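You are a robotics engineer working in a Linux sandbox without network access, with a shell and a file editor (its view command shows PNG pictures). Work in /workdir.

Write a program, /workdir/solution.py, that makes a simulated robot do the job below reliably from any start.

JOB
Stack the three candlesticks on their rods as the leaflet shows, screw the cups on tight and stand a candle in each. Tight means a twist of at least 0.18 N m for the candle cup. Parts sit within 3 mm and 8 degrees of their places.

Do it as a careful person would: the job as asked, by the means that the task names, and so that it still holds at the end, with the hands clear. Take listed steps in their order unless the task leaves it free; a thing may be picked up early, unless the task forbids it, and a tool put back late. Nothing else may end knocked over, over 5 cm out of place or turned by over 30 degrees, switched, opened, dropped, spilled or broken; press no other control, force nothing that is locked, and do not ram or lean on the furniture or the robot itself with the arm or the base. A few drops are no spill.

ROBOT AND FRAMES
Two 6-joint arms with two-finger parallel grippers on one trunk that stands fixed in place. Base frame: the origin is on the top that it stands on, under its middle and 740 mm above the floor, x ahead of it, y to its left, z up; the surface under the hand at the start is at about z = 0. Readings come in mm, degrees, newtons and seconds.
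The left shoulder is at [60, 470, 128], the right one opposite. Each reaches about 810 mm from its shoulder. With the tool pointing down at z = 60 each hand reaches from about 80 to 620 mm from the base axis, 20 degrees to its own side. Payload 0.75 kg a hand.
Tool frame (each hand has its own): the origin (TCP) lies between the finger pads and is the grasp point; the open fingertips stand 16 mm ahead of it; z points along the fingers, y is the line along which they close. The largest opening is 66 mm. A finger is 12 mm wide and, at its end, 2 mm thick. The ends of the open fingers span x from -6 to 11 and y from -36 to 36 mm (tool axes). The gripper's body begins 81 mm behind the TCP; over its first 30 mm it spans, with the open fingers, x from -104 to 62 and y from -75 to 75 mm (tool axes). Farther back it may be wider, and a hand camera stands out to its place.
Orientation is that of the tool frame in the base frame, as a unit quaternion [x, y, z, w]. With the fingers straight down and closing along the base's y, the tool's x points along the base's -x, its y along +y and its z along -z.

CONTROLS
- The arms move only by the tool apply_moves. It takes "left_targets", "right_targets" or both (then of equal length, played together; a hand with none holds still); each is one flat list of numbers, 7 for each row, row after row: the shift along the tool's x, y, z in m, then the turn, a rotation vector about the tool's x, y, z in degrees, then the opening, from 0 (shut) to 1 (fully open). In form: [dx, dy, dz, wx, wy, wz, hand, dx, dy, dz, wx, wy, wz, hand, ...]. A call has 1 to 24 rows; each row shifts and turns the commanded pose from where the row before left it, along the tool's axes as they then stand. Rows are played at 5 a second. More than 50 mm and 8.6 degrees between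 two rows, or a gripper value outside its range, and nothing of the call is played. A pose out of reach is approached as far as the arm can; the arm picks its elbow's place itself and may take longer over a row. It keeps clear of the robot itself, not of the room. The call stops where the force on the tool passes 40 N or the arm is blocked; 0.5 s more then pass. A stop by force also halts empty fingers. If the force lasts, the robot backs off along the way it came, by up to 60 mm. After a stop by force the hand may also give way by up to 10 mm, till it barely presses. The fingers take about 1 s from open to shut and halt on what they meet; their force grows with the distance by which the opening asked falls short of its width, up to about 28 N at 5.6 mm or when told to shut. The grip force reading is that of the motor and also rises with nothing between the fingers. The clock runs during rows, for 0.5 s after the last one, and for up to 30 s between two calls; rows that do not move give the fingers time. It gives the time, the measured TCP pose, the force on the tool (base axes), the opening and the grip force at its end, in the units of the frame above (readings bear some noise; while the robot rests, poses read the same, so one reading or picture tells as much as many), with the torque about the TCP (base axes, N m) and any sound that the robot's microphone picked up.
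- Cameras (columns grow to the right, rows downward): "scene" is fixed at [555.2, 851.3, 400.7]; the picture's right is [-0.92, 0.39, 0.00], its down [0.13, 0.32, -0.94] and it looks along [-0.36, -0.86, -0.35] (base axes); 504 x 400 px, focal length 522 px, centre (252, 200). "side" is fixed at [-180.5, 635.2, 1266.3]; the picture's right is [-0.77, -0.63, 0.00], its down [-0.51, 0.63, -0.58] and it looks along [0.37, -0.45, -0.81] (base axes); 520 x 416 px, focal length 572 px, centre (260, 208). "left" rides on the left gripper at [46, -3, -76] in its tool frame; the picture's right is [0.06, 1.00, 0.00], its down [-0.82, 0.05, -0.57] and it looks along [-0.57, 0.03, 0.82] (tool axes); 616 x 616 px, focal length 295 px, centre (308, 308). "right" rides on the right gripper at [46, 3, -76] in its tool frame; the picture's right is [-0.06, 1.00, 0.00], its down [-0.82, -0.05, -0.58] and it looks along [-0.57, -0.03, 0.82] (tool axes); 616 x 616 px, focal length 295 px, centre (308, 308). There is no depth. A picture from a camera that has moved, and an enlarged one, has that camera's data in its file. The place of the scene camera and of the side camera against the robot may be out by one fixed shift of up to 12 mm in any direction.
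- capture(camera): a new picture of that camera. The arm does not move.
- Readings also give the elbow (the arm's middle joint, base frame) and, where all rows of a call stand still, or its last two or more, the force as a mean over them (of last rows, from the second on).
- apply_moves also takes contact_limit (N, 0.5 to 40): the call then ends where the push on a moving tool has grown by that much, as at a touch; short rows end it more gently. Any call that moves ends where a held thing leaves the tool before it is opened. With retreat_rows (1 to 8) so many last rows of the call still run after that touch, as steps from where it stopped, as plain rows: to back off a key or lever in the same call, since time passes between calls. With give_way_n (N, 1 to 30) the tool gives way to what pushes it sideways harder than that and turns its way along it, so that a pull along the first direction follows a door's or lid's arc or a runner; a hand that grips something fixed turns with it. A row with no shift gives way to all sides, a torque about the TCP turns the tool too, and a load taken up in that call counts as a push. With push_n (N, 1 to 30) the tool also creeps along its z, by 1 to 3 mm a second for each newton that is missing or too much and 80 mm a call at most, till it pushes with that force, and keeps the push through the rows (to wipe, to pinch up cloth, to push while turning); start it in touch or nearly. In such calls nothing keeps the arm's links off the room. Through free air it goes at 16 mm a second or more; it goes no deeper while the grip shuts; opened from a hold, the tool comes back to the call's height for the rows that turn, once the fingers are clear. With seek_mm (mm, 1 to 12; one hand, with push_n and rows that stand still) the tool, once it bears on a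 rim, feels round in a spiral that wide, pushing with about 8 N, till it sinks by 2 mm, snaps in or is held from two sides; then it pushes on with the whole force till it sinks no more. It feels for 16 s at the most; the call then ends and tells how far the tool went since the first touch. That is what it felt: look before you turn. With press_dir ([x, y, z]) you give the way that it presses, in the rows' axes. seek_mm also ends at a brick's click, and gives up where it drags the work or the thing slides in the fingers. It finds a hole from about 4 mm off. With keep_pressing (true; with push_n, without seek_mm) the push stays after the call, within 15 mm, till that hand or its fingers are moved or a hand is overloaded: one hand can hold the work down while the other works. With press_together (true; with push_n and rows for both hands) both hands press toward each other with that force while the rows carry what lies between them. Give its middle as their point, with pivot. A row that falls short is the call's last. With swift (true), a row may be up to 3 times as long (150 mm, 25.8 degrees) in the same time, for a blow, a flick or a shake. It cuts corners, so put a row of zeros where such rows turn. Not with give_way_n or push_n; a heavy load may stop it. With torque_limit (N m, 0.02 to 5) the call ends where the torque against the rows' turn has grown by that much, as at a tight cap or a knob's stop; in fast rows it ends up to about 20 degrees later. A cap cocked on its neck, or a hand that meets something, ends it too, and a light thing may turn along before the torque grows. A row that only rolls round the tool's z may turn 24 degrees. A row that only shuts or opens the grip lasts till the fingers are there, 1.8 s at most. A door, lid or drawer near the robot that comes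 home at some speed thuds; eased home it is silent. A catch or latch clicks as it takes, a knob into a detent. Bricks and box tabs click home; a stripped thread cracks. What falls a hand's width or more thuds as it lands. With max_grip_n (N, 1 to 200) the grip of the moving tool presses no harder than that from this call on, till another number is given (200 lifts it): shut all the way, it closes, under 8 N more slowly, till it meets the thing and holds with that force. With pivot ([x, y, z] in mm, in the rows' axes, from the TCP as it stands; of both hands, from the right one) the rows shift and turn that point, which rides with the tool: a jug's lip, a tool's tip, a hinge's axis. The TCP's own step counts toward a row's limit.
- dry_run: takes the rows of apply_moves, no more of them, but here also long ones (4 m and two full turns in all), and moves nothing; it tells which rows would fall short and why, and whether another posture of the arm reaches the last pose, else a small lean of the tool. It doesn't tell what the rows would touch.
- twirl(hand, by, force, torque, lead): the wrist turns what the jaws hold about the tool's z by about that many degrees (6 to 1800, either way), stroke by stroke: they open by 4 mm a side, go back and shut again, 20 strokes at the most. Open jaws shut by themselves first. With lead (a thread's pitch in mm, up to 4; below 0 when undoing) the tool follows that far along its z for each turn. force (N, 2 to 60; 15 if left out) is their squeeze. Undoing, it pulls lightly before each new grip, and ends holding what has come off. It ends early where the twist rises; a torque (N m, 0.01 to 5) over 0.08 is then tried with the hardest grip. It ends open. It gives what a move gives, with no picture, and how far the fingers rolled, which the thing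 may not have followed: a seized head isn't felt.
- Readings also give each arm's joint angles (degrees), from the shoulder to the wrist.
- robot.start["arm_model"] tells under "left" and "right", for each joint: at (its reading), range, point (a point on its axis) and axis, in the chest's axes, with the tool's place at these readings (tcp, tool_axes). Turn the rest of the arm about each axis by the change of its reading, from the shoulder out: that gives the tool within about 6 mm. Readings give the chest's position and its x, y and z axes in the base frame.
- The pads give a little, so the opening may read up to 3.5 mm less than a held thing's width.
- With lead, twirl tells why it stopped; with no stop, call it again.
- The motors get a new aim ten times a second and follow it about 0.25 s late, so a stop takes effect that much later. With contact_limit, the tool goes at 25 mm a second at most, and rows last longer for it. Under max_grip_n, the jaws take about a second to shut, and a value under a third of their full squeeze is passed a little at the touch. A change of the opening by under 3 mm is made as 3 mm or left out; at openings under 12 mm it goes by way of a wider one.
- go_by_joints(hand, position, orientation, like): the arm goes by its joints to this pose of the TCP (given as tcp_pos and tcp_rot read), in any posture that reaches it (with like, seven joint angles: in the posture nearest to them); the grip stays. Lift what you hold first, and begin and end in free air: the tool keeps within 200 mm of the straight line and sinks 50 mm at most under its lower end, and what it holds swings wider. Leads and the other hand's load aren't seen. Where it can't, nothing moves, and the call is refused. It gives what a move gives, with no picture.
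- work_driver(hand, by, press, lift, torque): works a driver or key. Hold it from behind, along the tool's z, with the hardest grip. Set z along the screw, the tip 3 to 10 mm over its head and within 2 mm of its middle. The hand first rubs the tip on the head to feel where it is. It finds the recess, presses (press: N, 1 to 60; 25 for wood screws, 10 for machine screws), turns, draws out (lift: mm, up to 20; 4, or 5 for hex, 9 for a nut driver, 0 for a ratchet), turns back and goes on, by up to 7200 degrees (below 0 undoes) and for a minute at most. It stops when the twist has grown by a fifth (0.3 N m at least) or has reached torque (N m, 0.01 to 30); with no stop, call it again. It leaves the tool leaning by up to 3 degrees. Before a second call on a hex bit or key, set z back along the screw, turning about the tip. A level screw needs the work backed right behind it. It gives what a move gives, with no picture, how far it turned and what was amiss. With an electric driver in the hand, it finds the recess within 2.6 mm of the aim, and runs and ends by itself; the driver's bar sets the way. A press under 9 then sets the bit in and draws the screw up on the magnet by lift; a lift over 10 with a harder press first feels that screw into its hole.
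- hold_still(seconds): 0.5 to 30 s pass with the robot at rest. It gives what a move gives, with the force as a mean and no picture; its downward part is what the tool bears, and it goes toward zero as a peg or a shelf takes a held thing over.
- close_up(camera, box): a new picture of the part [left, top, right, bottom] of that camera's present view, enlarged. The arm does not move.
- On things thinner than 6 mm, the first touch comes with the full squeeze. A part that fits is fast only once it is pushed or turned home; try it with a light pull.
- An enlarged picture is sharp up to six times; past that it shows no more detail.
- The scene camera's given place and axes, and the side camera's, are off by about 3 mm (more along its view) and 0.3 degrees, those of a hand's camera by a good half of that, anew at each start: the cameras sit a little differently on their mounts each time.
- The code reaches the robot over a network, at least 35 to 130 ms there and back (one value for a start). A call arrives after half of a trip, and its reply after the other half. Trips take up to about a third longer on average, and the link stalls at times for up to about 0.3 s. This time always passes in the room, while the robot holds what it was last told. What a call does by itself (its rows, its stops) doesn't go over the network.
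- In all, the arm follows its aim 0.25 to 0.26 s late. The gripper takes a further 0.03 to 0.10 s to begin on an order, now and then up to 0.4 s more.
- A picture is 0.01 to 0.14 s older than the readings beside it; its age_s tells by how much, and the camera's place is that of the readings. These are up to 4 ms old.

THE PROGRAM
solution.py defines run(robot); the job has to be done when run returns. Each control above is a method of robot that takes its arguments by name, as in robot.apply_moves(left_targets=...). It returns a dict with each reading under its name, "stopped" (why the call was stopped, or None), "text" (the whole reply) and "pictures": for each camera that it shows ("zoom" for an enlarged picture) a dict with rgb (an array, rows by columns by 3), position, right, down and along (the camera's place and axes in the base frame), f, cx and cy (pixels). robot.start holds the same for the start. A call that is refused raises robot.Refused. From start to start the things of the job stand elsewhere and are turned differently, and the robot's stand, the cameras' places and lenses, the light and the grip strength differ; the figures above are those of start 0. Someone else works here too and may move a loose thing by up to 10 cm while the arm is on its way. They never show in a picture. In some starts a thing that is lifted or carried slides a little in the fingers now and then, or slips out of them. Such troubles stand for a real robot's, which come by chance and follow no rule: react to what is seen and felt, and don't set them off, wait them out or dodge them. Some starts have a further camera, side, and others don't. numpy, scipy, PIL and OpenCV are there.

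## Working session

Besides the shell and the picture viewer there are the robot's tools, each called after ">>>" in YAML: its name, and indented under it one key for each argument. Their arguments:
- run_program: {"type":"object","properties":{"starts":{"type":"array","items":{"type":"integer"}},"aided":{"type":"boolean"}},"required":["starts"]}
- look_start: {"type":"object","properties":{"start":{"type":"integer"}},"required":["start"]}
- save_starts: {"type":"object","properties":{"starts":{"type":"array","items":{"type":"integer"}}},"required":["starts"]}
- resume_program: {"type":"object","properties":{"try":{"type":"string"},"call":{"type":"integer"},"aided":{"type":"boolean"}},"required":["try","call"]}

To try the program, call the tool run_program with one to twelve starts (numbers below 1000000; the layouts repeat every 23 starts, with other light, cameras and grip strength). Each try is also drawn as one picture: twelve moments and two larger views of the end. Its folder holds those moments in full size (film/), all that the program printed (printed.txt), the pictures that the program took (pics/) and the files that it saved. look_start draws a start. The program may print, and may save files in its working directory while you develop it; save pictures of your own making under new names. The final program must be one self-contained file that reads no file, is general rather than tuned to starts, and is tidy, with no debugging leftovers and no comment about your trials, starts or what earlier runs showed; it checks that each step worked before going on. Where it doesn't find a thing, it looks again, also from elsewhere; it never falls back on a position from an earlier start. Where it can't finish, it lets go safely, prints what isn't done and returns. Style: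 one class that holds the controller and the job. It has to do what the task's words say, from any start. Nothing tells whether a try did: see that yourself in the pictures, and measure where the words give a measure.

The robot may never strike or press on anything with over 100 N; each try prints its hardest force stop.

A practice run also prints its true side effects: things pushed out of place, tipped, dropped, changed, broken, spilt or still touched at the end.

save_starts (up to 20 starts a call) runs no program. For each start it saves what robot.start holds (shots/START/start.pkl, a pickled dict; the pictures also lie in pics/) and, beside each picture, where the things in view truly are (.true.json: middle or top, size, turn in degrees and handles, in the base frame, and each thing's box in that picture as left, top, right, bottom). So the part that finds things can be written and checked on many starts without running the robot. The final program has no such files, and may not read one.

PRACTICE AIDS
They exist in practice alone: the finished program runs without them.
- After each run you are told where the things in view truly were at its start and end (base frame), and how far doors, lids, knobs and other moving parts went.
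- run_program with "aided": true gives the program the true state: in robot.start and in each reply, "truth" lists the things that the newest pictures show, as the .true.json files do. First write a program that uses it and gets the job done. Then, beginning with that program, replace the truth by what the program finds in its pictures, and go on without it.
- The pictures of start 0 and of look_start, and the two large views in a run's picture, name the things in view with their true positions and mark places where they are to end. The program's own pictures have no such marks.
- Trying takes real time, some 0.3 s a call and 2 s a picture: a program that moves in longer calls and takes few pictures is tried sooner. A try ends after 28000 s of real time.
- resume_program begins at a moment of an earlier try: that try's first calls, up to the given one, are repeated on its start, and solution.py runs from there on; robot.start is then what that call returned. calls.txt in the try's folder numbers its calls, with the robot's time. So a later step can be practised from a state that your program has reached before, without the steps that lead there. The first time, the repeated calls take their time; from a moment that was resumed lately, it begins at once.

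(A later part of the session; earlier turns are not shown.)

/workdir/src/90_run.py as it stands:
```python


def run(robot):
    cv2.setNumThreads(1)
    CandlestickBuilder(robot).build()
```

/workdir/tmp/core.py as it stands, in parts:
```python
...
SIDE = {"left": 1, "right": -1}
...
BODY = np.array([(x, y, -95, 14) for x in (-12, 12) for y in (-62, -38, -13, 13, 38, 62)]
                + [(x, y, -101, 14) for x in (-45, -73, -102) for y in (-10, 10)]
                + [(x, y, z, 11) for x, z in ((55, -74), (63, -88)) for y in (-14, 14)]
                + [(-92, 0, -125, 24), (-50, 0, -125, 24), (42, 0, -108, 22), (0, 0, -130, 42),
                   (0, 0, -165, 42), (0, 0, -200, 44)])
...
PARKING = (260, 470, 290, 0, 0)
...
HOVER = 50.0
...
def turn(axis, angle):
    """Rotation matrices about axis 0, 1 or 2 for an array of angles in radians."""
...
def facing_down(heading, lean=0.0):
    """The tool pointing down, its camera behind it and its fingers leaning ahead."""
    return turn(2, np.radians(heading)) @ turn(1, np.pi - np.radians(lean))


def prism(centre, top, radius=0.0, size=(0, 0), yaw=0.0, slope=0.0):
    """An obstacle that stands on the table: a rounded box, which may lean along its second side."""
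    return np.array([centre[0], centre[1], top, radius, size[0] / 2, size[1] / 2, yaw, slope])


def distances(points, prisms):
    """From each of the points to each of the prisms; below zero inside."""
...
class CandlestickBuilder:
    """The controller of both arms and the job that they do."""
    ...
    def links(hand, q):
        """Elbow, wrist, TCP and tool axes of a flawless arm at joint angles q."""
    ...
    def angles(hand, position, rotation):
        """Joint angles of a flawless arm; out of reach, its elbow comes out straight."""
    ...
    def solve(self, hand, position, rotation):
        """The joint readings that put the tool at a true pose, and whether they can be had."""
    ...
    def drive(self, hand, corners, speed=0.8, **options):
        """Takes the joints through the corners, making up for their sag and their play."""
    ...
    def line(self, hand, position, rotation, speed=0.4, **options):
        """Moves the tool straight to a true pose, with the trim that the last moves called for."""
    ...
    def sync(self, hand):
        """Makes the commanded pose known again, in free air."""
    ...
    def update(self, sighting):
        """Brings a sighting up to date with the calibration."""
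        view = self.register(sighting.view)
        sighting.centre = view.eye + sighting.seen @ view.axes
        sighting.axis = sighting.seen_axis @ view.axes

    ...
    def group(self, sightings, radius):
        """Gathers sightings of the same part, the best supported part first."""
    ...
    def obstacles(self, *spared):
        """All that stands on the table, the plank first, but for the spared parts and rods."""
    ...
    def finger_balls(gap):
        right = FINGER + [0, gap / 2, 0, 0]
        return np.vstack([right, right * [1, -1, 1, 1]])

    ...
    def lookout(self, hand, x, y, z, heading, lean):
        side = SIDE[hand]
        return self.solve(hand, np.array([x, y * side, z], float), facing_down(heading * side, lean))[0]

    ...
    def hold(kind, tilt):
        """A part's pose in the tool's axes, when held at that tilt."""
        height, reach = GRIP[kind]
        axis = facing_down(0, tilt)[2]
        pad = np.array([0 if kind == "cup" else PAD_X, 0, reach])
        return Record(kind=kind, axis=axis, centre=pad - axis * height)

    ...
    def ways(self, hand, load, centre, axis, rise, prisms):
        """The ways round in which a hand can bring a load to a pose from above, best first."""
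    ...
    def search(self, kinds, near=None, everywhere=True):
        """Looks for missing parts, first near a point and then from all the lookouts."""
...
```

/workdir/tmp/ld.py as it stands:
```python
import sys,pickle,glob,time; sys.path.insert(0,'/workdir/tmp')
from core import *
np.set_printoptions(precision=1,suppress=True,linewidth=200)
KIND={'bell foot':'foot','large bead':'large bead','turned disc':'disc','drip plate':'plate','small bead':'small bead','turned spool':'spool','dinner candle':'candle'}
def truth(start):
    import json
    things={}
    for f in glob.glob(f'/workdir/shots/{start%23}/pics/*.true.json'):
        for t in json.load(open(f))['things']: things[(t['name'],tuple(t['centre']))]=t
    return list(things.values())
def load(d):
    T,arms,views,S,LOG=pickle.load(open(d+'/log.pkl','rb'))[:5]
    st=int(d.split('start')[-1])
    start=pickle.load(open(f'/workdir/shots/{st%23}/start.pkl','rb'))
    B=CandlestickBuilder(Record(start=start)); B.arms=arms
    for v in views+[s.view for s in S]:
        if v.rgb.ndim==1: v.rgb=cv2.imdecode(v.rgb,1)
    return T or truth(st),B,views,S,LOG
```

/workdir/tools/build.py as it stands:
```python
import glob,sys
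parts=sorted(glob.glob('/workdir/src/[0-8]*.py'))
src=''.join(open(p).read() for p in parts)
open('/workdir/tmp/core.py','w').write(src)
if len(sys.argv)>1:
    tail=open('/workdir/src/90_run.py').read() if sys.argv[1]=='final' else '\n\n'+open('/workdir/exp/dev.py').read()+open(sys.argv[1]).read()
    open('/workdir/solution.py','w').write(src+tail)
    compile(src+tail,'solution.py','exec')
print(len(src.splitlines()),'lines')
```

View /workdir/runs/028_start69/film.png

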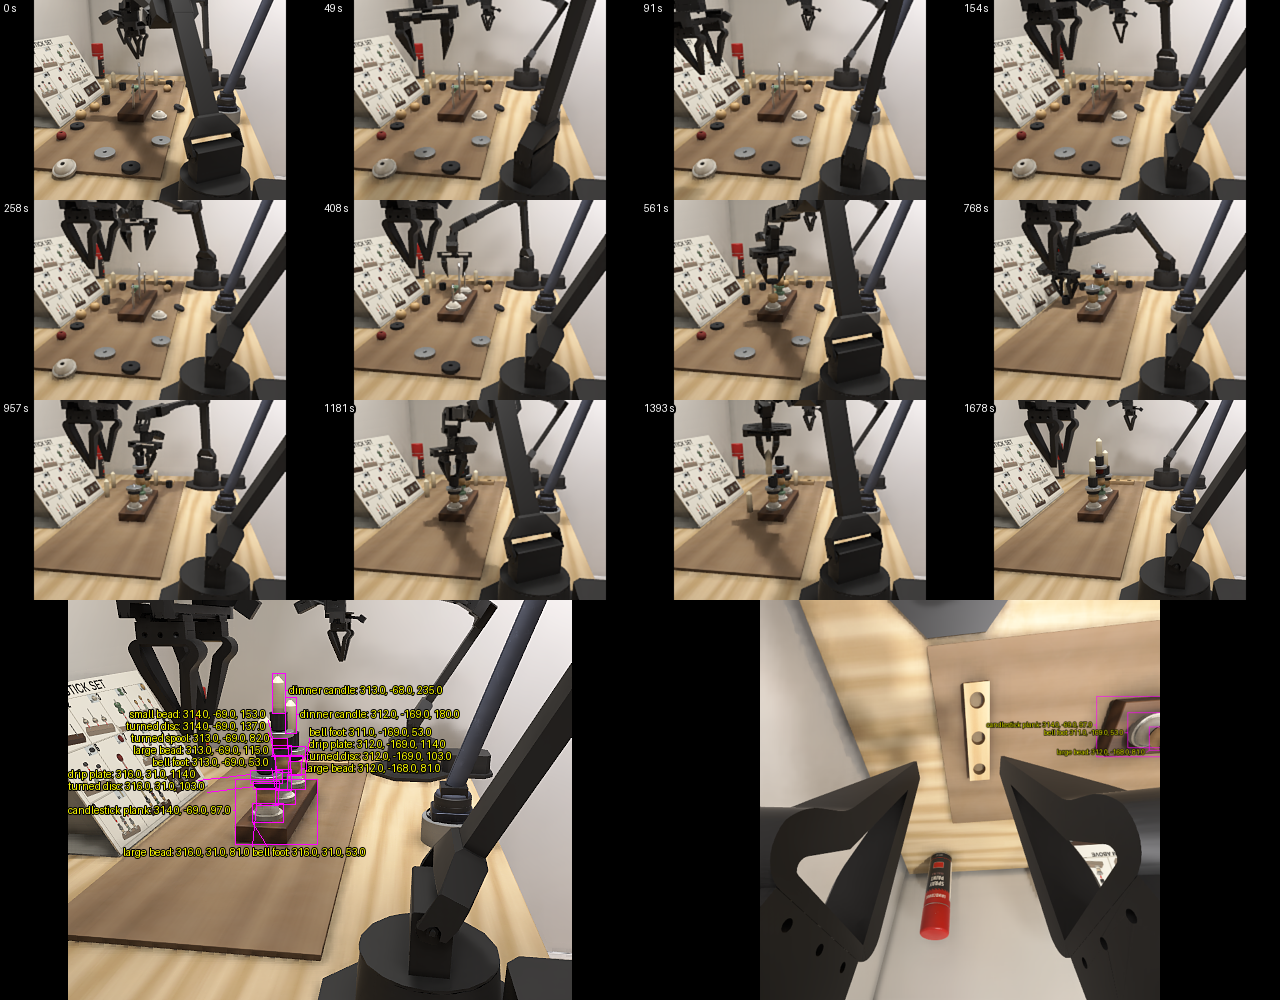

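```bash
cd /workdir; echo 73; grep -n "DRAG\|rods \[" runs/028_start73/log.txt | cut -c1-220; grep -B3 -m2 "out of reach" runs/028_start73/log.txt | cut -c1-200; echo 84;  grep "DRAG\|rods \[" runs/028_start84/log.txt | cut -c1-220; grep -B8 -m1 "met someth" runs/028_start84/log.txt | cut -c1-260; echo 89; grep -B8 -m1 "met someth" runs/028_start89/log.txt | cut -c1-260; echo 74; grep -B6 -m1 "met someth" runs/028_start74/log.txt | cut -c1-260;  grep -B3 -m1 "out of reach" runs/028_start74/log.txt | cut -c1-200; grep "adopt cup" runs/028_start74/log.txt; echo 82; grep -B14 -m1 "is blocked" runs/028_start82/log.txt | cut -c1-260
```

```text
73
39:288 rods [array([140.4, -42.9, 130. ]), array([233.7, -77.3, 185. ]), array([ 328.8, -111.8,  130. ])]
40:288 DRAG [ 328.8 -111.8  130. ] [ 38.6 -10.4   0. ] [ 178.5  -56.4  273.   -89.3  367.4 -122.2]
45:307 rods [array([177.5, -58.1, 130. ]), array([272.4, -89.8, 185. ]), array([ 367.7, -121.9,  130. ])]
821   twist to -15 1.00 T 0.44 gap 30.70 moved [-0.2 -0.3  0. ]
828   inspect cup OK sc 0.47 col 0.90 at [270.2 -92.6 191.6] d [-0.1  0.4  1.1] tilt 0.8
828 MOVE cup t=1164 real=2724 cpu=68
828 SETBACK move_one a cup is out of reach
828 MOVE cup t=1164 real=2725 cpu=69
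828 SETBACK move_one a cup is out of reach
84
292 rods [array([422.5,  16.7, 130. ]), array([322.3,   4.9, 185. ]), array([222.8,  -6.8, 130. ])]
292 DRAG [422.5  16.7 130. ] [-20.   34.6   0. ] [402.5  51.3 306.7  22.4 211.   -6.5]
312 rods [array([403.5,  53.3, 130. ]), array([306.6,  27. , 185. ]), array([209.5,   0.9, 130. ])]
441   inspect rod OK sc 0.48 col 1.00 at [403.1  52.4 128.2] d [-0.1 -1.1 -1.8] tilt 0.0
444   lined [403.5  53.3 146. ] off [-0.1  0.2  5.3]
449   lower 64.50 sunk 64.54 off [  0.6   0.2 -64.5] F [ 5.7 -3.4  7.3]
452   inspect large bead OK sc 0.33 col 0.83 at [404.3  53.1  81.8] d [ 0.8 -0.2  0.8] tilt 0.7
452 MOVE large bead t=537 real=1277 cpu=67
452 pick right large bead [ 200.4 -386.3   25. ] [0. 0. 1.] tilt 10
455   inspect large bead OK sc 0.43 col 0.74 at [ 200.9 -385.7   25.1] d [0.5 0.6 0.1] tilt 0.6
457 SHORT ar as the arm can: row 2 (row 2: the arm would meet the robot's body; short by 7.0 mm and 0.0 degrees)
460 SETBACK pick the right hand met something
89
598   inspect rod OK sc 0.48 col 1.00 at [312.4  75.3 129.7] d [ 0.4 -0.3 -0.3] tilt 0.0
602   lined [312.3  75.4 136. ] off [-0.1 -0.5  4.4]
606   lower 32.50 sunk 32.76 off [  0.7  -0.5 -32.8] F [-3.   5.2  5.9]
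609   inspect disc OK sc 0.39 col 0.81 at [312.9  74.6 102.9] d [ 0.6 -0.9 -0.1] tilt 0.6
609 MOVE small bead t=787 real=1866 cpu=74
609 pick left small bead [202.4 384.6  19.4] [0. 0. 1.] tilt 20
611   inspect small bead OK sc 0.48 col 0.84 at [199.4 387.3  17.4] d [-3.   2.8 -2.1] tilt 0.5
612 SHORT r as the arm can: row 3 (row 3: the arm would meet the robot's body; short by 7.0 mm and 0.0 degrees)
615 SETBACK pick the left hand met something
74
527   lower 32.50 sunk 32.57 off [ -0.2   0.2 -32.6] F [-0.5 -0.4  6. ]
530   inspect disc OK sc 0.45 col 0.80 at [ 308.1 -127.7  103.1] d [0.4 0.7 0.1] tilt 0.5
530 MOVE disc t=669 real=1509 cpu=66
530 pick left disc [179.9 412.4  15. ] [0. 0. 1.] tilt 0
533   inspect disc OK sc 0.52 col 0.87 at [177.1 414.   13.5] d [-2.8  1.6 -1.5] tilt 0.1
534 SHORT r as the arm can: row 2 (row 2: the arm would meet the robot's body; short by 7.0 mm and 0.0 degrees)
537 SETBACK pick the left hand met something
834   twist to -14 1.00 T 0.41 gap 30.40 moved [-0.3 -0.4 -0.2]
841   inspect cup OK sc 0.40 col 0.90 at [312.4 -27.8 191.3] d [-1.3 -0.8  0.8] tilt 0.5
841 MOVE cup t=1175 real=2761 cpu=73
841 SETBACK move_one a cup is out of reach
253   adopt cup [ 282.3 -319.4   27.2] [0. 0. 1.]
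253   adopt cup [ 476.9 -335.    27.1] [0. 0. 1.]
253   adopt cup [131.5 -41.   17.8] [-1.  -0.2 -0. ]
82
1089   inspect candle OK sc 0.38 col 0.45 at [ 181.4 -288.6   95.5] d [-0.7 -1.1  1. ] tilt 1.2
1089   load [ 8.7  0.  21.3] t 18.9 y -1.0
1089   gap 20.60
1091   inspect candle OK sc 0.42 col 0.41 at [336.3  40.7 205.2] d [-0.  -0.1 -0.1] tilt 0.1
1091   load [ 8.9 -0.  21.4] t 18.9 y -0.9
1092   inspect cup OK sc 0.37 col 0.80 at [320.6  36.6 137.4] d [-0.4 -0.1  1.9] tilt 0.0
1095   lined [320.6  36.6 193.9] off [0.1 0.1 6.2]
1103   lower 17.39 sunk 15.53 off [ -0.5   0.3 -15.5] F [1.5 4.3 1.1]
1106   inspect candle OK sc 0.44 col 0.57 at [320.3  36.3 178.1] d [-0.4 -0.3  2.1] tilt 0.1
1106 MOVE candle t=1675 real=3452 cpu=108
1106 pick right candle [ 197.3 -564.7   11.2] [-0. -1.  0.] tilt 50
1107 STOP apply_moves stopped in row 24 (right hand): the arm was blocked
1111 STOP apply_moves stopped in row 6 (right hand): the force on the tool passed its limit at 40 N (the readings are from after the stop)
1115 STOP apply_moves stopped in row 5 (right hand): the force on the tool passed its limit at 40 N (the readings are from after the stop)
1118 SETBACK go the right arm is blocked
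```

```bash
cd /workdir; ls runs/028_start82/film | tr '\n' ' '; ls runs/028_start82/ck_* | tail -8 | tr '\n' ' '; sed -n '1106,1112p' runs/028_start82/calls.txt | cut -c1-200; awk '$1>=1106' runs/028_start82/log.txt | grep -v "STOP\|inspect" | cut -c1-140 | head -30; python3 - <<'E'
import sys; sys.path.insert(0,'tmp')
from ld import *
n,d=pickle.load(open('runs/028_start82/ck_1106.pkl','rb'))
B=CandlestickBuilder.__new__(CandlestickBuilder); B.__dict__.update(d)
p=[p for p in B.parts if p.axis[2]<.5][0]
w=B.ways('right',B.hold('candle',50),p.centre,p.axis,HOVER,B.obstacles(p))
for x in w[:3]: print(x.cost,x.position,x.rotation[:,2],np.degrees(x.q),np.degrees(x.above),B.links('right',x.above)[:3])
print([f for f in B.fixtures if f[2]==220])
E
```

```text
00_0s.png 01_51s.png 02_106s.png 03_168s.png 04_278s.png 05_445s.png 06_679s.png 07_840s.png 08_1039s.png 09_1286s.png 10_1586s.png 11_1869s.png runs/028_start82/ck_698.pkl runs/028_start82/ck_718.pkl runs/028_start82/ck_739.pkl runs/028_start82/ck_761.pkl runs/028_start82/ck_782.pkl runs/028_start82/ck_876.pkl runs/028_start82/ck_970.pkl runs/028_start82/ck_986.pkl 1106 1674.8 s close_up
1107 1680.8 s apply_moves
1108 1681.8 s apply_moves
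1109 1683.4 s apply_moves
1110 1684.3 s go_by_joints
1111 1686.0 s apply_moves
1112 1687.0 s apply_moves
1106 MOVE candle t=1675 real=3452 cpu=108
1106 pick right candle [ 197.3 -564.7   11.2] [-0. -1.  0.] tilt 50
1118 SETBACK go the right arm is blocked
1118 MOVE candle t=1694 real=3463 cpu=108
1118 pick right candle [ 197.3 -564.7   11.2] [-0. -1.  0.] tilt 50
1130 SETBACK go the right arm is blocked
1130 MOVE candle t=1710 real=3471 cpu=108
1130 pick right candle [ 197.3 -564.7   11.2] [-0. -1.  0.] tilt 50
1142 SETBACK go the right arm is blocked
1142 MOVE candle t=1724 real=3479 cpu=108
1142 pick right candle [ 197.3 -564.7   11.2] [-0. -1.  0.] tilt 50
1154 SETBACK go the right arm is blocked
1154 MOVE candle t=1739 real=3487 cpu=108
1154 pick right candle [ 197.3 -564.7   11.2] [-0. -1.  0.] tilt 50
1166 SETBACK go the right arm is blocked
1166 MOVE candle t=1753 real=3494 cpu=108
1166 pick right candle [ 197.3 -564.7   11.2] [-0. -1.  0.] tilt 50
1178 SETBACK go the right arm is blocked
1178 MOVE candle t=1767 real=3503 cpu=108
1178 pick right candle [ 197.3 -564.7   11.2] [-0. -1.  0.] tilt 50
1190 SETBACK go the right arm is blocked
1190 MOVE candle t=1782 real=3512 cpu=108
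1190 pick right candle [ 197.3 -564.7   11.2] [-0. -1.  0.] tilt 50
1202 SETBACK go the right arm is blocked
1202 MOVE candle t=1796 real=3520 cpu=109
1202 SETBACK move_one a candle is out of reach
1202 MOVE candle t=1796 real=3522 cpu=110
1202 pick right candle [ 197.3 -564.7   11.2] [-0. -1.  0.] tilt 50
1214 SETBACK go the right arm is blocked
1214 MOVE candle t=1812 real=3531 cpu=110
3.719123979362214 [ 197.1 -587.3   16. ] [ 0.   0.6 -0.8] [-60.7   8.4 135.5  17.6  72.9  15.6] [-60.9  -0.3 133.2  16.5  83.2  19.2] (array([  88.1, -520.6,  428.3]), array([ 194.9, -712.5,  224. ]), array([ 189.7, -587. ,   68.7]))
5.2626287648928605 [ 197.7 -587.3   16. ] [-0.1  0.6 -0.8] [-57.    9.9 133.3  14.2  74.8  24.4] [-56.2   2.  130.5  14.1  84.9  28.1] (array([  99. , -528.1,  425.7]), array([ 222.2, -711.9,  223.1]), array([ 197.2, -587.7,   68.7]))
62.436070203631594 [ 198.3 -587.3   15.9] [-0.2  0.6 -0.7] [-53.7  12.  131.   11.1  77.2  32.7] [-51.9   5.  127.5  11.8  87.   36.4] (array([ 112.8, -537.4,  421.6]), array([ 249.1, -711.4,  218.6]), array([ 204.6, -588.3,   67.8]))
[array([ 580., -700.,  220.,   18.,    0.,    0.,    0.,    0.]), array([ 600., -700.,  220.,   18.,    0.,    0.,    0.,    0.]), array([ 580., -680.,  220.,   18.,    0.,    0.,    0.,    0.]), array([ 600., -680.,  220.,   18.,    0.,    0.,    0.,    0.]), array([ 640., -580.,  220.,   18.,    0.,    0.,    0.,    0.]), array([ 660., -580.,  220.,   18.,    0.,    0.,    0.,    0.]), array([ 680., -580.,  220.,   18.,    0.,    0.,    0.,    0.]), array([ 640., -560.,  220.,   18.,    0.,    0.,    0.,    0.]), array([ 660., -560.,  220.,   18.,    0.,    0.,    0.,    0.]), array([ 680., -560.,  220.,   18.,    0.,    0.,    0.,    0.]), array([ 660., -540.,  220.,   18.,    0.,    0.,    0.,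    0.]), array([640., 420., 220.,  18.,   0.,   0.,   0.,   0.]), array([660., 420., 220.,  18.,   0.,   0.,   0.,   0.]), array([680., 420., 220.,  18.,   0.,   0.,   0.,   0.]), array([700., 420., 220.,  18.,   0.,   0.,   0.,   0.]), array([640., 440., 220.,  18.,   0.,   0.,   0.,   0.]), array([660., 440., 220.,  18.,   0.,   0.,   0.,   0.]), array([680., 440., 220.,  18.,   0.,   0.,   0.,   0.]), array([700., 440., 220.,  18.,   0.,   0.,   0.,   0.]), array([720., 440., 220.,  18.,   0.,   0.,   0.,   0.]), array([640., 460., 220.,  18.,   0.,   0.,   0.,   0.]), array([660., 460., 220.,  18.,   0.,   0.,   0.,   0.]), array([680., 460., 220.,  18.,   0.,   0.,   0.,   0.]), array([700., 460., 220.,  18.,   0.,   0.,   0.,   0.]), array([720., 460., 220.,  18.,   0.,   0.,   0.,   0.])]
```

View /workdir/runs/028_start82/film.png

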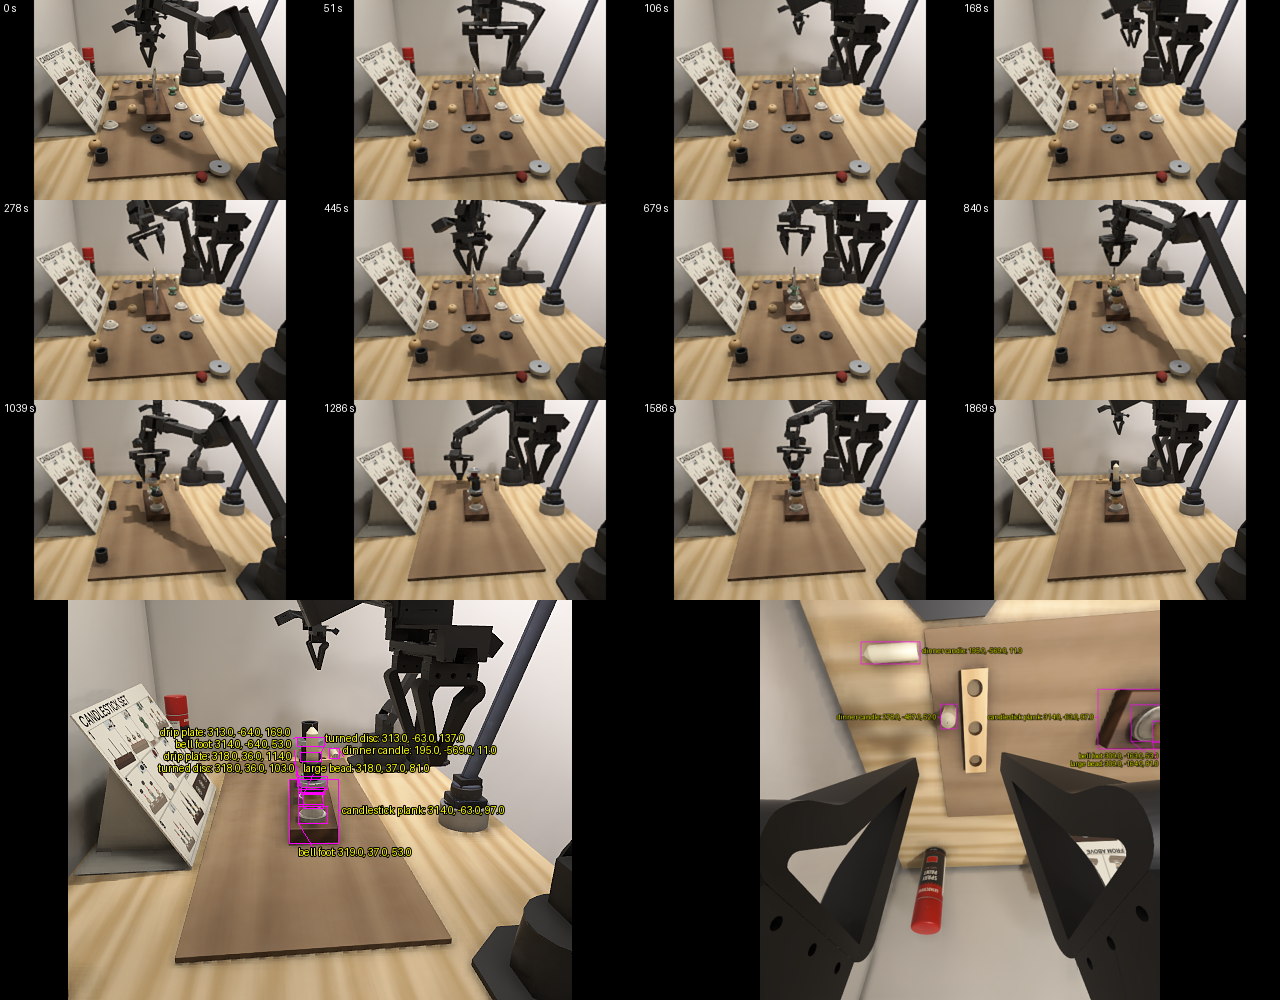

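```bash
cd /workdir; python3 - <<'E'
import pickle,numpy as np,cv2
ims=[]
for L in (4,13,15,20,0,7):
    s=pickle.load(open(f'shots/{L}/start.pkl','rb')); p=s['pictures']['scene']
    A=np.array([p['right'],p['down'],p['along']]); im=p['rgb'].copy()
    def pr(P):
        v=(np.array(P,float)-p['position'])@A.T; return tuple((v[:2]/v[2]*p['f']+[p['cx'],p['cy']]).astype(int))
    for y,c in((-700,(255,0,0)),(-800,(0,200,0)),(-900,(0,0,255))):
        cv2.line(im,pr((-700,y,-740)),pr((-100,y,-740)),c,1)
    for y,c in((-600,(255,0,255)),(-650,(0,255,255))): cv2.line(im,pr((0,y,0)),pr((700,y,0)),c,1)
    cv2.putText(im,str(L),(5,20),0,.7,(255,0,0),2); ims.append(im[100:,:])
cv2.imwrite('tmp/m.png',np.vstack([np.hstack(ims[:3]),np.hstack(ims[3:])])[:,:,::-1])
E
```

```text
(no output)
```

View /workdir/tmp/m.png

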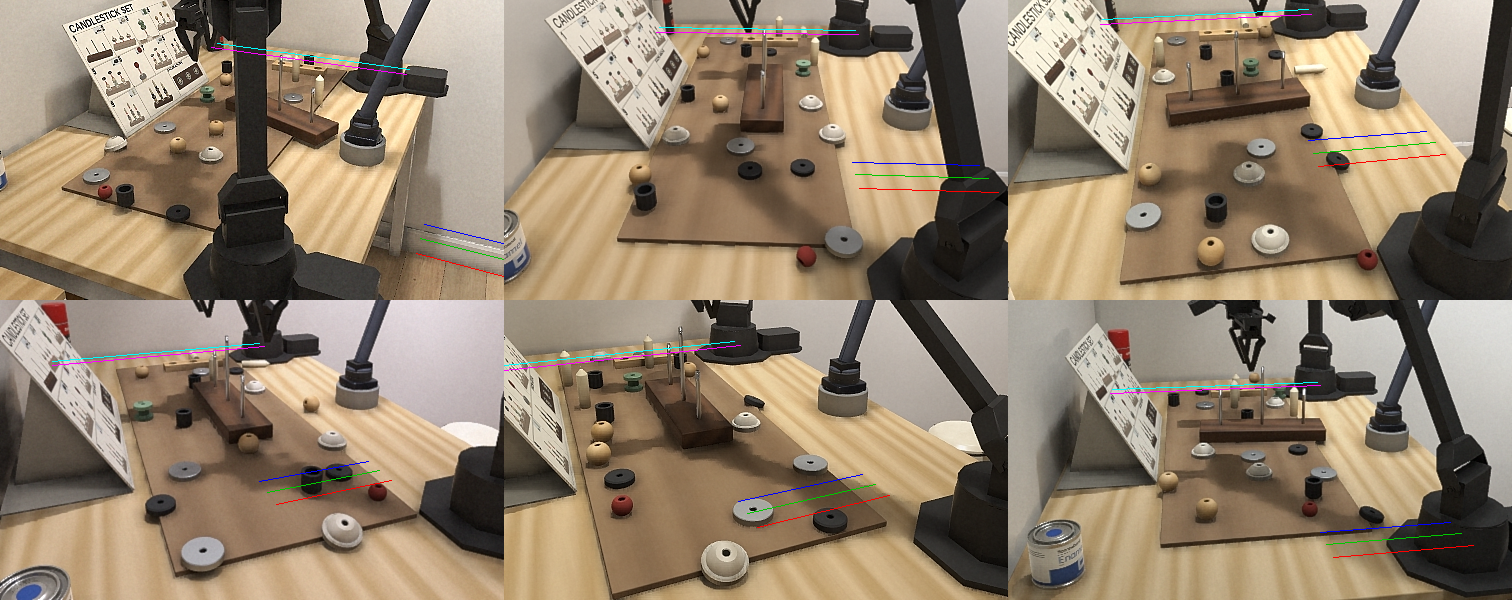

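```bash
cd /workdir; cat > exp/e8.py <<'E'
import re
def run(robot):
    B=CandlestickBuilder(robot); rng=np.random.default_rng(1); out=[]; t0=time.time()
    for h in SIDE: B.sync(h)
    for h in SIDE: B.drive(h,[B.lookout(h,*PARKING)])
    while len(out)<900 and time.time()-t0<420:
        h='right' if len(out)%4 else 'left'; s=SIDE[h]
        p=np.array([rng.uniform(70,260),s*rng.uniform(-80,640),rng.choice([rng.uniform(15,60),rng.uniform(15,260)])])
        R=Rotation.from_rotvec(np.radians(rng.choice([0,rng.uniform(0,45)]))*turn(2,rng.uniform(0,7))[:,0]).as_matrix()@facing_down(rng.uniform(-180,180))
        q=B.angles(h,p,R)
        if abs(np.degrees(q[5]))>165 or np.degrees(q[4])<12 or np.degrees(q[4])>122 or not 27<np.degrees(q[2])<175 or abs(np.degrees(q[0]))>100: continue
        p2=p+[110,0,60]; p2[1]=s*min(p2[1]*s,560); q2=B.angles(h,p2,R)
        if not B.solve(h,p2,R)[1]: continue
        Q=np.vstack([np.linspace(B.arms[h].command,q2,7)[:-1],np.linspace(q2,q,19)])
        P,RR=B.links(h,Q)[2:]; back=np.swapaxes(RR[:-1],1,2)
        rows=np.c_[np.einsum('nij,nj->ni',back,np.diff(P,axis=0))/1000,Rotation.from_matrix(back@RR[1:]).as_rotvec(degrees=True),np.ones(24)]
        try: r=robot.dry_run(**{h+'_targets':rows.ravel().tolist()})
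        except robot.Refused as e: r={'text':'REF '+str(e)}
        out.append((h,Q,r['text']))
    pickle.dump(out,open('probe.pkl','wb')); print(len(out),time.time()-t0)
E
python3 tools/build.py exp/e8.py
```

```text
1794 lines
```

>>> resume_program:
  try: "028_start69"
  call: 1

```text
start 69: the program crashed; ended at 1 s after 0 calls; force stops 0; side effects: none; picture: runs/029_start69/film.png
truly, at the start (base frame, mm): candlestick plank middle [315.0, -65.0, 97.0], turned -90.0 degrees; bell foot middle [413.0, -530.0, 18.0], turned -44.0 degrees; large bead middle [238.0, -302.0, 25.0], turned 130.0 degrees; turned disc middle [165.0, -74.0, 13.0], turned 90.0 degrees; drip plate middle [304.0, -509.0, 14.0], turned 77.0 degrees; dinner candle middle [309.0, -407.0, 52.0], turned 34.0 degrees; bell foot middle [395.0, 390.0, 20.0], turned -93.0 degrees; turned spool middle [377.0, -256.0, 26.0], turned -154.0 degrees; large bead middle [476.0, -10.0, 25.0], turned 37.0 degrees; turned disc middle [473.0, 149.0, 15.0], turned -55.0 degrees; small bead middle [483.0, 232.0, 20.0], turned 134.0 degrees; drip plate middle [326.0, 306.0, 14.0], turned 39.0 degrees; dinner candle middle [508.0, -341.0, 52.0], turned -71.0 degrees; bell foot middle [226.0, 31.0, 21.0], turned -3.0 degrees; large bead middle [493.0, 74.0, 25.0], turned -100.0 degrees; turned disc middle [243.0, 363.0, 15.0], turned 11.0 degrees
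truly, at the end (base frame, mm): candlestick plank middle [315.0, -65.0, 97.0], turned -90.0 degrees; bell foot middle [413.0, -530.0, 18.0], turned -44.0 degrees; large bead middle [238.0, -302.0, 25.0], turned 130.0 degrees; turned disc middle [165.0, -74.0, 13.0], turned 90.0 degrees; drip plate middle [304.0, -509.0, 14.0], turned 77.0 degrees; dinner candle middle [309.0, -407.0, 52.0], turned 34.0 degrees; bell foot middle [395.0, 390.0, 20.0], turned -93.0 degrees; turned spool middle [377.0, -256.0, 26.0], turned -154.0 degrees; large bead middle [476.0, -10.0, 25.0], turned 37.0 degrees; turned disc middle [473.0, 149.0, 15.0], turned -55.0 degrees; small bead middle [483.0, 232.0, 20.0], turned 134.0 degrees; drip plate middle [326.0, 306.0, 14.0], turned 39.0 degrees; dinner candle middle [508.0, -341.0, 52.0], turned -71.0 degrees; bell foot middle [226.0, 31.0, 21.0], turned -3.0 degrees; large bead middle [493.0, 74.0, 25.0], turned -100.0 degrees; turned disc middle [243.0, 363.0, 15.0], turned 11.0 degrees
Traceback (most recent call last):
  File "solution.py", line 1886, in run
    B=CandlestickBuilder(robot); rng=np.random.default_rng(1); out=[]; t0=time.time()
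  File "solution.py", line 244, in __init__
    self.arms = {hand: self.new_arm(hand) for hand in SIDE}
                       ~~~~~~~~~~~~^^^^^^
  File "solution.py", line 253, in new_arm
    picture = self.state["pictures"][hand]
              ~~~~~~~~~~~~~~~~~~~~~~^^^^^^
KeyError: 'left'
```

```bash
cd /workdir; sed -i "s|B=CandlestickBuilder(robot); rng|B=CandlestickBuilder(Record(start=pickle.load(open('/workdir/shots/0/start.pkl','rb')))); B.robot=robot; B.state=robot.start; rng|" exp/e8.py; python3 tools/build.py exp/e8.py
```

```text
1794 lines
```

>>> resume_program:
  try: "028_start69"
  call: 1

```text
start 69: the program ran to its end; ended at 74 s after 904 calls; force stops 0; side effects: none; picture: runs/030_start69/film.png
truly, at the start (base frame, mm): candlestick plank middle [315.0, -65.0, 97.0], turned -90.0 degrees; bell foot middle [413.0, -530.0, 18.0], turned -44.0 degrees; large bead middle [238.0, -302.0, 25.0], turned 130.0 degrees; turned disc middle [165.0, -74.0, 13.0], turned 90.0 degrees; drip plate middle [304.0, -509.0, 14.0], turned 77.0 degrees; dinner candle middle [309.0, -407.0, 52.0], turned 34.0 degrees; bell foot middle [395.0, 390.0, 20.0], turned -93.0 degrees; turned spool middle [377.0, -256.0, 26.0], turned -154.0 degrees; large bead middle [476.0, -10.0, 25.0], turned 37.0 degrees; turned disc middle [473.0, 149.0, 15.0], turned -55.0 degrees; small bead middle [483.0, 232.0, 20.0], turned 134.0 degrees; drip plate middle [326.0, 306.0, 14.0], turned 39.0 degrees; dinner candle middle [508.0, -341.0, 52.0], turned -71.0 degrees; bell foot middle [226.0, 31.0, 21.0], turned -3.0 degrees; large bead middle [493.0, 74.0, 25.0], turned -100.0 degrees; turned disc middle [243.0, 363.0, 15.0], turned 11.0 degrees
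truly, at the end (base frame, mm): candlestick plank middle [315.0, -65.0, 97.0], turned -90.0 degrees; bell foot middle [413.0, -530.0, 18.0], turned -44.0 degrees; large bead middle [238.0, -302.0, 25.0], turned 130.0 degrees; turned disc middle [165.0, -74.0, 13.0], turned 90.0 degrees; drip plate middle [304.0, -509.0, 14.0], turned 77.0 degrees; dinner candle middle [309.0, -407.0, 52.0], turned 34.0 degrees; bell foot middle [395.0, 390.0, 20.0], turned -93.0 degrees; turned spool middle [377.0, -256.0, 26.0], turned -154.0 degrees; large bead middle [476.0, -10.0, 25.0], turned 37.0 degrees; turned disc middle [473.0, 149.0, 15.0], turned -55.0 degrees; small bead middle [483.0, 232.0, 20.0], turned 134.0 degrees; drip plate middle [326.0, 306.0, 14.0], turned 39.0 degrees; dinner candle middle [508.0, -341.0, 52.0], turned -71.0 degrees; bell foot middle [226.0, 31.0, 21.0], turned -3.0 degrees; large bead middle [493.0, 74.0, 25.0], turned -100.0 degrees; turned disc middle [243.0, 363.0, 15.0], turned 11.0 degrees
900 213.55167531967163
```

```bash
cd /workdir; cat > tmp/b1.py <<'E'
from ld import *
import re,collections
out=pickle.load(open('runs/030_start69/probe.pkl','rb'))
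c=collections.Counter(re.sub(r'[-\d.]+','#',t)[:230] for h,Q,t in out)
for k,v in c.most_common(6): print(v,k)
print([t for h,Q,t in out if 'body' in t][0][:900])
E
python3 tmp/b1.py
```

```text
523 every row is in reach
26 right hand would fall short: row # (row #: the arm would meet the robot's body; short by # mm and # degrees; no clear posture reaches the last pose from here; it does with the tool turned by [#, #, #] degrees about the base axes)
25 right hand would fall short: row #, # (row #: the arm would meet the robot's body; short by # mm and # degrees; no clear posture reaches the last pose from here; it does with the tool turned by [#, #, #] degrees about the base axe
18 right hand would fall short: row #, #, #, #, #, # (row #: the arm would meet the robot's body; short by # mm and # degrees; no clear posture reaches the last pose from here; it does with the tool turned by [#, #, #] degrees about 
18 right hand would fall short: row #, #, #, #, #, #, #, #, # (row #: the arm would meet the robot's body; short by # mm and # degrees; no clear posture reaches the last pose from here; it does with the tool turned by [#, #, #] degre
18 right hand would fall short: row #, #, # (row #: the arm would meet the robot's body; short by # mm and # degrees; no clear posture reaches the last pose from here; it does with the tool turned by [#, #, #] degrees about the base 
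left hand would fall short: row 24 (row 24: the arm would meet the robot's body; short by 7.0 mm and 0.0 degrees; no clear posture reaches the last pose from here; it does with the tool turned by [-13.0, 8.0, 0.0] degrees about the base axes)
```

```bash
cd /workdir; cat > tmp/b1.py <<'E'
from ld import *
import re,collections
out=pickle.load(open('runs/030_start69/probe.pkl','rb'))
Bc=CandlestickBuilder
good=[];bad=[];why=collections.Counter()
for h,Q,t in out:
    m=re.search(r'\(row (\d+): ([^;]*);',t)
    mir=np.array([1,1,1,1,1,1]) if h=='right' else np.array([-1,1,1,-1,1,-1])
    if not m: good+=list(Q[6:]*mir); continue
    k=int(m.group(1)); why[m.group(2)]+=1
    if 'body' in m.group(2) and k>6: bad.append((Q[k-1]*mir,Q[k]*mir))
    good+=list(Q[6:k]*mir)
print(why,len(good),len(bad))
good=np.array(good); bad=np.array(bad); pickle.dump((good,bad),open('tmp/body.pkl','wb'))
im=np.full((760,1500,3),255,np.uint8)
for Qs,c,r in((good,(200,200,200),1),(bad[:,1],(0,0,255),2)):
    e,w,p,R=Bc.links('right',Qs)
    for k,pt in enumerate((p,w,p-R[...,2]*100)):
        for x in pt: cv2.circle(im,(int(k*500+60+x[0]),int(100-x[1]*.8)),r,c if r==1 else (int(np.clip(p[0,2]*0+x[2]-(0,180,90)[k],0,255)),0,255-int(np.clip(x[2]-(0,180,90)[k],0,255))),-1)
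        cv2.circle(im,(k*500+120,int(100+470*.8)),6,(0,150,0),2); cv2.circle(im,(k*500+60,100),6,(0,150,0),2)
cv2.imwrite('tmp/m.png',im)
E
python3 tmp/b1.py
```

```text
Counter({"the arm would meet the robot's body": 377}) 14221 367
```

View /workdir/tmp/m.png

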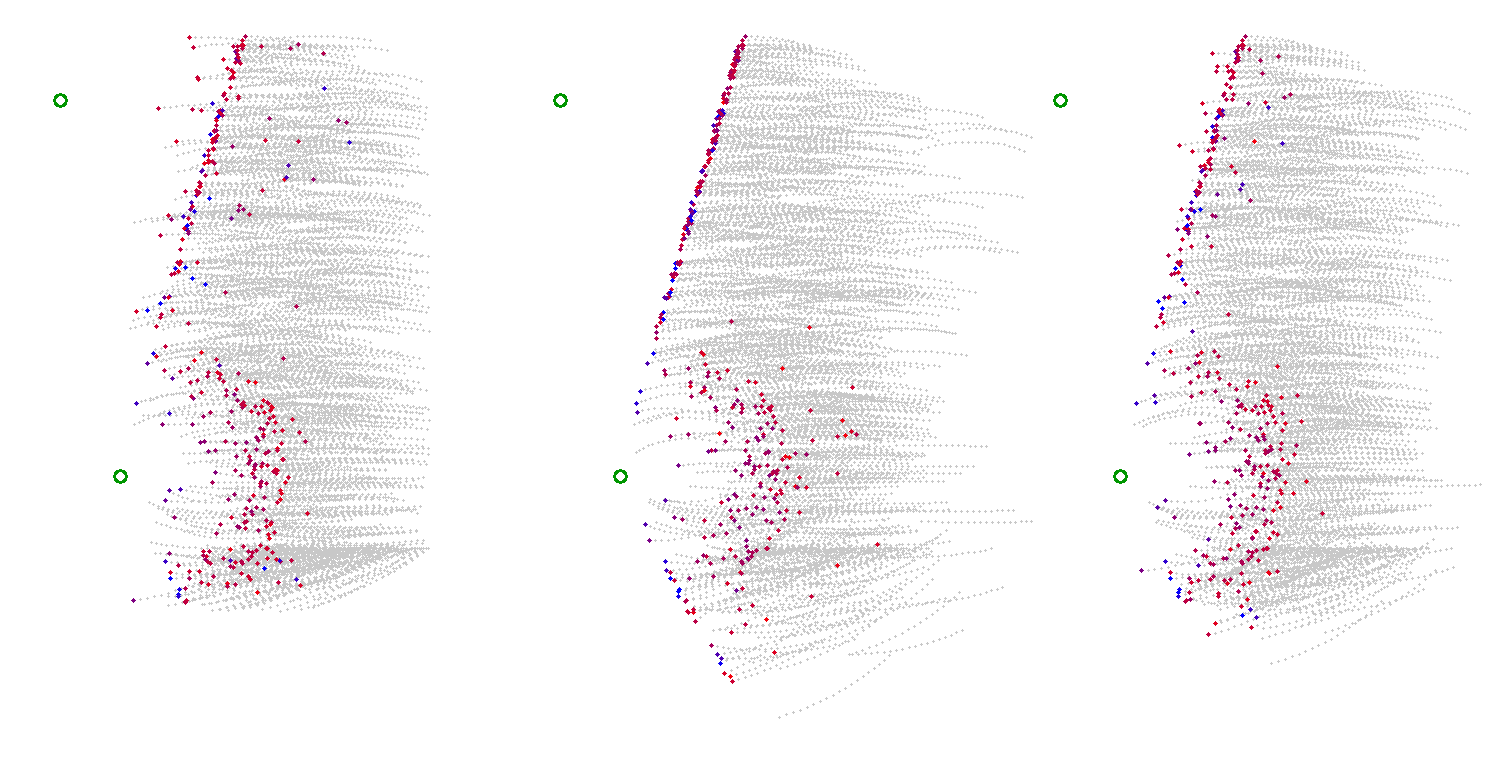

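```bash
cd /workdir; cat > tmp/b2.py <<'E'
from ld import *
good,bad=pickle.load(open('tmp/body.pkl','rb')); Bc=CandlestickBuilder
w=np.degrees(bad[:,:,0]); print('waist',np.percentile(w[w[:,1]>70,0],[0,5,50,95,100]),np.percentile(w[w[:,1]>70,1],[0,5,50,95,100]),np.degrees(good[:,0]).max(),np.degrees(good[:,0]).min(), np.sort(w[:,1])[:25])
sel=(w[:,1]<76)&(w[:,1]>-65); b=bad[sel]; print(len(b))
balls=np.vstack([Bc.finger_balls(66),BODY])
def pts(Q):
    e,wr,p,R=Bc.links('right',Q); return p[:,None]+balls[:,:3]@np.swapaxes(R,1,2)-[60,-470,0],p,R
def clr(Q,pr): return (distances(pts(Q)[0],pr).min(-1)-balls[:,3])
pr=np.array([prism((0,0),t,r) for t,r in((22,105),(85,68),(165,55))])
cb=clr(b[:,1],pr); cg=clr(good,pr).min(1)
print('bad',np.percentile(cb.min(1),[0,5,25,50,75,95,100]),'good',np.percentile(cg,[0,.1,1,3,10]))
P,p,R=pts(b[:,1]); o=np.argsort(-cb.min(1))
for i in o[:14]: k=cb[i].argmin(); print(round(cb[i].min(),1),balls[k],P[i,k],np.degrees(b[i,1]),p[i])
im=np.full((500,1200,3),255,np.uint8)
for Q,c in((good[::3],(200,200,200)),(b[:,1],(0,0,255))):
    P,p,R=pts(Q); wr=p-R[...,2]*200
    for k,pt in enumerate((p,p-R[...,2]*100,wr)):
        for x in pt-[60,-470,0]: cv2.circle(im,(int(k*400+np.hypot(x[0],x[1])),int(480-x[2])),2,c,-1) if np.hypot(x[0],x[1])<390 else 0
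cv2.imwrite('tmp/m.png',im)
E
python3 tmp/b2.py
```

```text
waist [67.9 76.1 76.7 77.1 77.3] [70.3 77.1 77.6 78.3 79.6] 77.2734333534033 -66.270940626837 [-69.7 -68.7 -68.6 -68.2 -68.2 -68.2 -67.9 -67.4 -67.4 -67.3 -67.2 -67.2 -67.1 -67.  -67.  -66.9 -66.8 -66.7 -66.7 -66.4 -66.3 -66.2 -66.1 -66.  -61.7]
179
bad [-32.  -15.2  11.7  24.7  31.6  39.3  46.7] good [-28.3 -12.1   8.6  26.6  49.7]
46.7 [ -2.7 -34.5  14.    1.5] [92.8 71.  68.7] [ 25.4  -4.6 137.    8.9  80.3  79.3] [ 183.2 -378.    63.3]
44.7 [-2.7 34.5 14.   1.5] [79.1 82.3 69.2] [  59.9  -14.4  141.4   -2.    76.7 -129. ] [ 137.3 -350.4   70. ]
43.1 [-2.7 34.5 14.   1.5] [110.8 -20.2  75.5] [ -18.4   -0.6  134.7   11.    87.7 -141.6] [ 206.3 -478.8   73.6]
42.5 [-2.7 34.5 14.   1.5] [  72.7 -127.4   36.2] [-55.   -0.1 135.7   3.1  85.5 131.2] [ 147.8 -576.9   63.6]
42.4 [ -4. -37.   0.   4.] [83.3 78.  90.6] [ 12.7 -12.4 142.6  24.   82.2  51. ] [ 166.4 -363.5   84.5]
41.6 [ -2.7 -34.5  14.    1.5] [ 97.2 -61.3  63.9] [-38.3  -8.  138.9   2.3  76.8 100.4] [ 183.4 -557.6   60.2]
40.8 [-4. 37.  0.  4.] [113.6 -88.5  44.1] [-14.4 -22.  152.2 -23.5  53.2 -71.2] [ 207.6 -573.7   45.6]
40.7 [ 18. -44. -42.  11.] [ 106.2 -102.7   51.1] [-45.1 -17.8 154.4  -2.6  35.1  78.1] [ 197.8 -615.6   16.6]
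40.4 [-2.7 34.5 14.   1.5] [110.7 -70.9  54.5] [ 12.6  -2.2 144.6 -29.2  74.9 -72.2] [ 206.8 -533.6   48.5]
39.2 [ -2.7 -34.5  14.    1.5] [122.  -61.7  47.5] [-34.4 -28.2 150.2  -0.   57.9 125.9] [ 196.2 -563.2   61.5]
38.8 [ -2.7 -34.5  14.    1.5] [ 90.3 -67.8  61.5] [-60.3 -11.2 142.7   6.7  76.  129.7] [ 145.9 -574.8   59. ]
38.4 [-12.  62. -95.  14.] [ 86.4  63.7 119.9] [ 61.3 -15.2 154.8 -43.2  58.9 -56.7] [ 232.3 -398.9   45.2]
38.2 [  7.2 -34.5  14.    1.5] [  55.5 -105.6   59. ] [-27.1  -2.1 141.3 -24.5  79.3 118.1] [ 141.5 -603.2   58.1]
38.2 [ 12.  62. -95.  14.] [ 89.3 -59.3 150.9] [-14.4 -18.7 150.1 -35.2  68.8 -41.5] [ 167.4 -608.3   70.6]
```

```bash
cd /workdir; cat > tmp/b3.py <<'E'
from ld import *
from scipy.optimize import least_squares
good,bad=pickle.load(open('tmp/body.pkl','rb')); Bc=CandlestickBuilder
w=np.degrees(bad[:,:,0]); sel=(w[:,1]<76)&(w[:,1]>-65); b=bad[sel]
def fk(Q):
    e,wr,p,R=Bc.links('right',Q); return p-[60,-470,0],R
g=good[np.hypot(*fk(good)[0].T[:2])<260]; print(len(g))
G=fk(g); Bd=fk(b[:,1])
balls=np.vstack([Bc.finger_balls(66),BODY])
def f(x,F,mode):
    p,R=F
    if mode==0:   # my balls against two boxes
        P=p[:,None]+balls[:,:3]@np.swapaxes(R,1,2); rad=balls[:,3]
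    else:
        S=x[8:].reshape(-1,4); S=np.vstack([S,S*[1,-1,1,1]]); P=p[:,None]+S[:,:3]@np.swapaxes(R,1,2); rad=S[:,3]
    pr=np.array([prism((x[0],0),x[1],x[2],(abs(x[3]),abs(x[4]))),prism((0,0),x[5],x[6])])
    return ((distances(P,pr).min(-1)-rad).min(1)-x[7]).astype(float)
for mode,x0 in((0,[0,80,10,190,190,165,55,20]),(0,[0,80,100,10,10,165,55,20]),(1,[0,80,10,190,190,165,55,20,0,30,10,10,0,60,-90,20,-100,0,-110,20,55,0,-80,20]),(1,[0,80,100,10,10,165,55,20,0,30,10,10,0,60,-90,20,-100,0,-110,20,55,0,-80,20])):
    r=least_squares(lambda x:np.r_[np.minimum(f(x,G,mode),0),np.maximum(f(x,Bd,mode),0)*2],np.array(x0,float),diff_step=None,x_scale=10,loss='soft_l1',f_scale=3,jac=lambda x:np.array([(np.r_[np.minimum(f(x+d,G,mode),0),np.maximum(f(x+d,Bd,mode),0)*2]-np.r_[np.minimum(f(x-d,G,mode),0),np.maximum(f(x-d,Bd,mode),0)*2])/2 for d in np.eye(len(x))]).T,max_nfev=40)
    print(mode,r.cost,r.x,'bad',np.percentile(f(r.x,Bd,mode),[0,5,50,95,100]),'good',np.percentile(f(r.x,G,mode),[0,.1,1,3]))
E
export OMP_NUM_THREADS=1; time python3 tmp/b3.py
```

```text
7112
0 1738.0489205193257 [  10.8  191.6   77.6  245.6  218.   238.9  162.6 -106.3] bad [-16.2 -11.7  -2.3   6.   24.9] good [-13.4  -8.7  -3.    1.7]
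0 461.5363248580506 [ 42.  108.6  89.5  -0.5  60.8 155.2  79.2 -22.8] bad [-15.7  -8.9  -3.1   1.7  24.9] good [-13.9  -5.3   0.1   3.4]
1 2545.2713729394395 [  -4.8  130.7   25.2  291.6  227.2  202.9  124.9   36.8   -5.    29.9  -13.4  -78.5   -4.6   43.   -97.   -46.9  -12.  -284.9   12.7 -166.1   36.2   42.4  -54.5  -79. ] bad [-18.5 -13.9  -1.4   8.8  16.3] good [-17.2 -11.2  -3.9   1. ]
1 717.2255291288948 [  20.7   78.6   56.4  -34.7   55.5  130.6   40.2  -57.6    1.3   33.8   -5.    86.8   -2.2   34.5  -61.8  107.6 -107.2   -0.   -69.7  -16.6   70.1   -0.   -67.2   24.7] bad [-13.6  -9.9  -3.9   3.3  32.7] good [-9.5 -5.2 -0.3  4. ]
real	1m34.420s
user	1m14.543s
sys	0m6.419s
```

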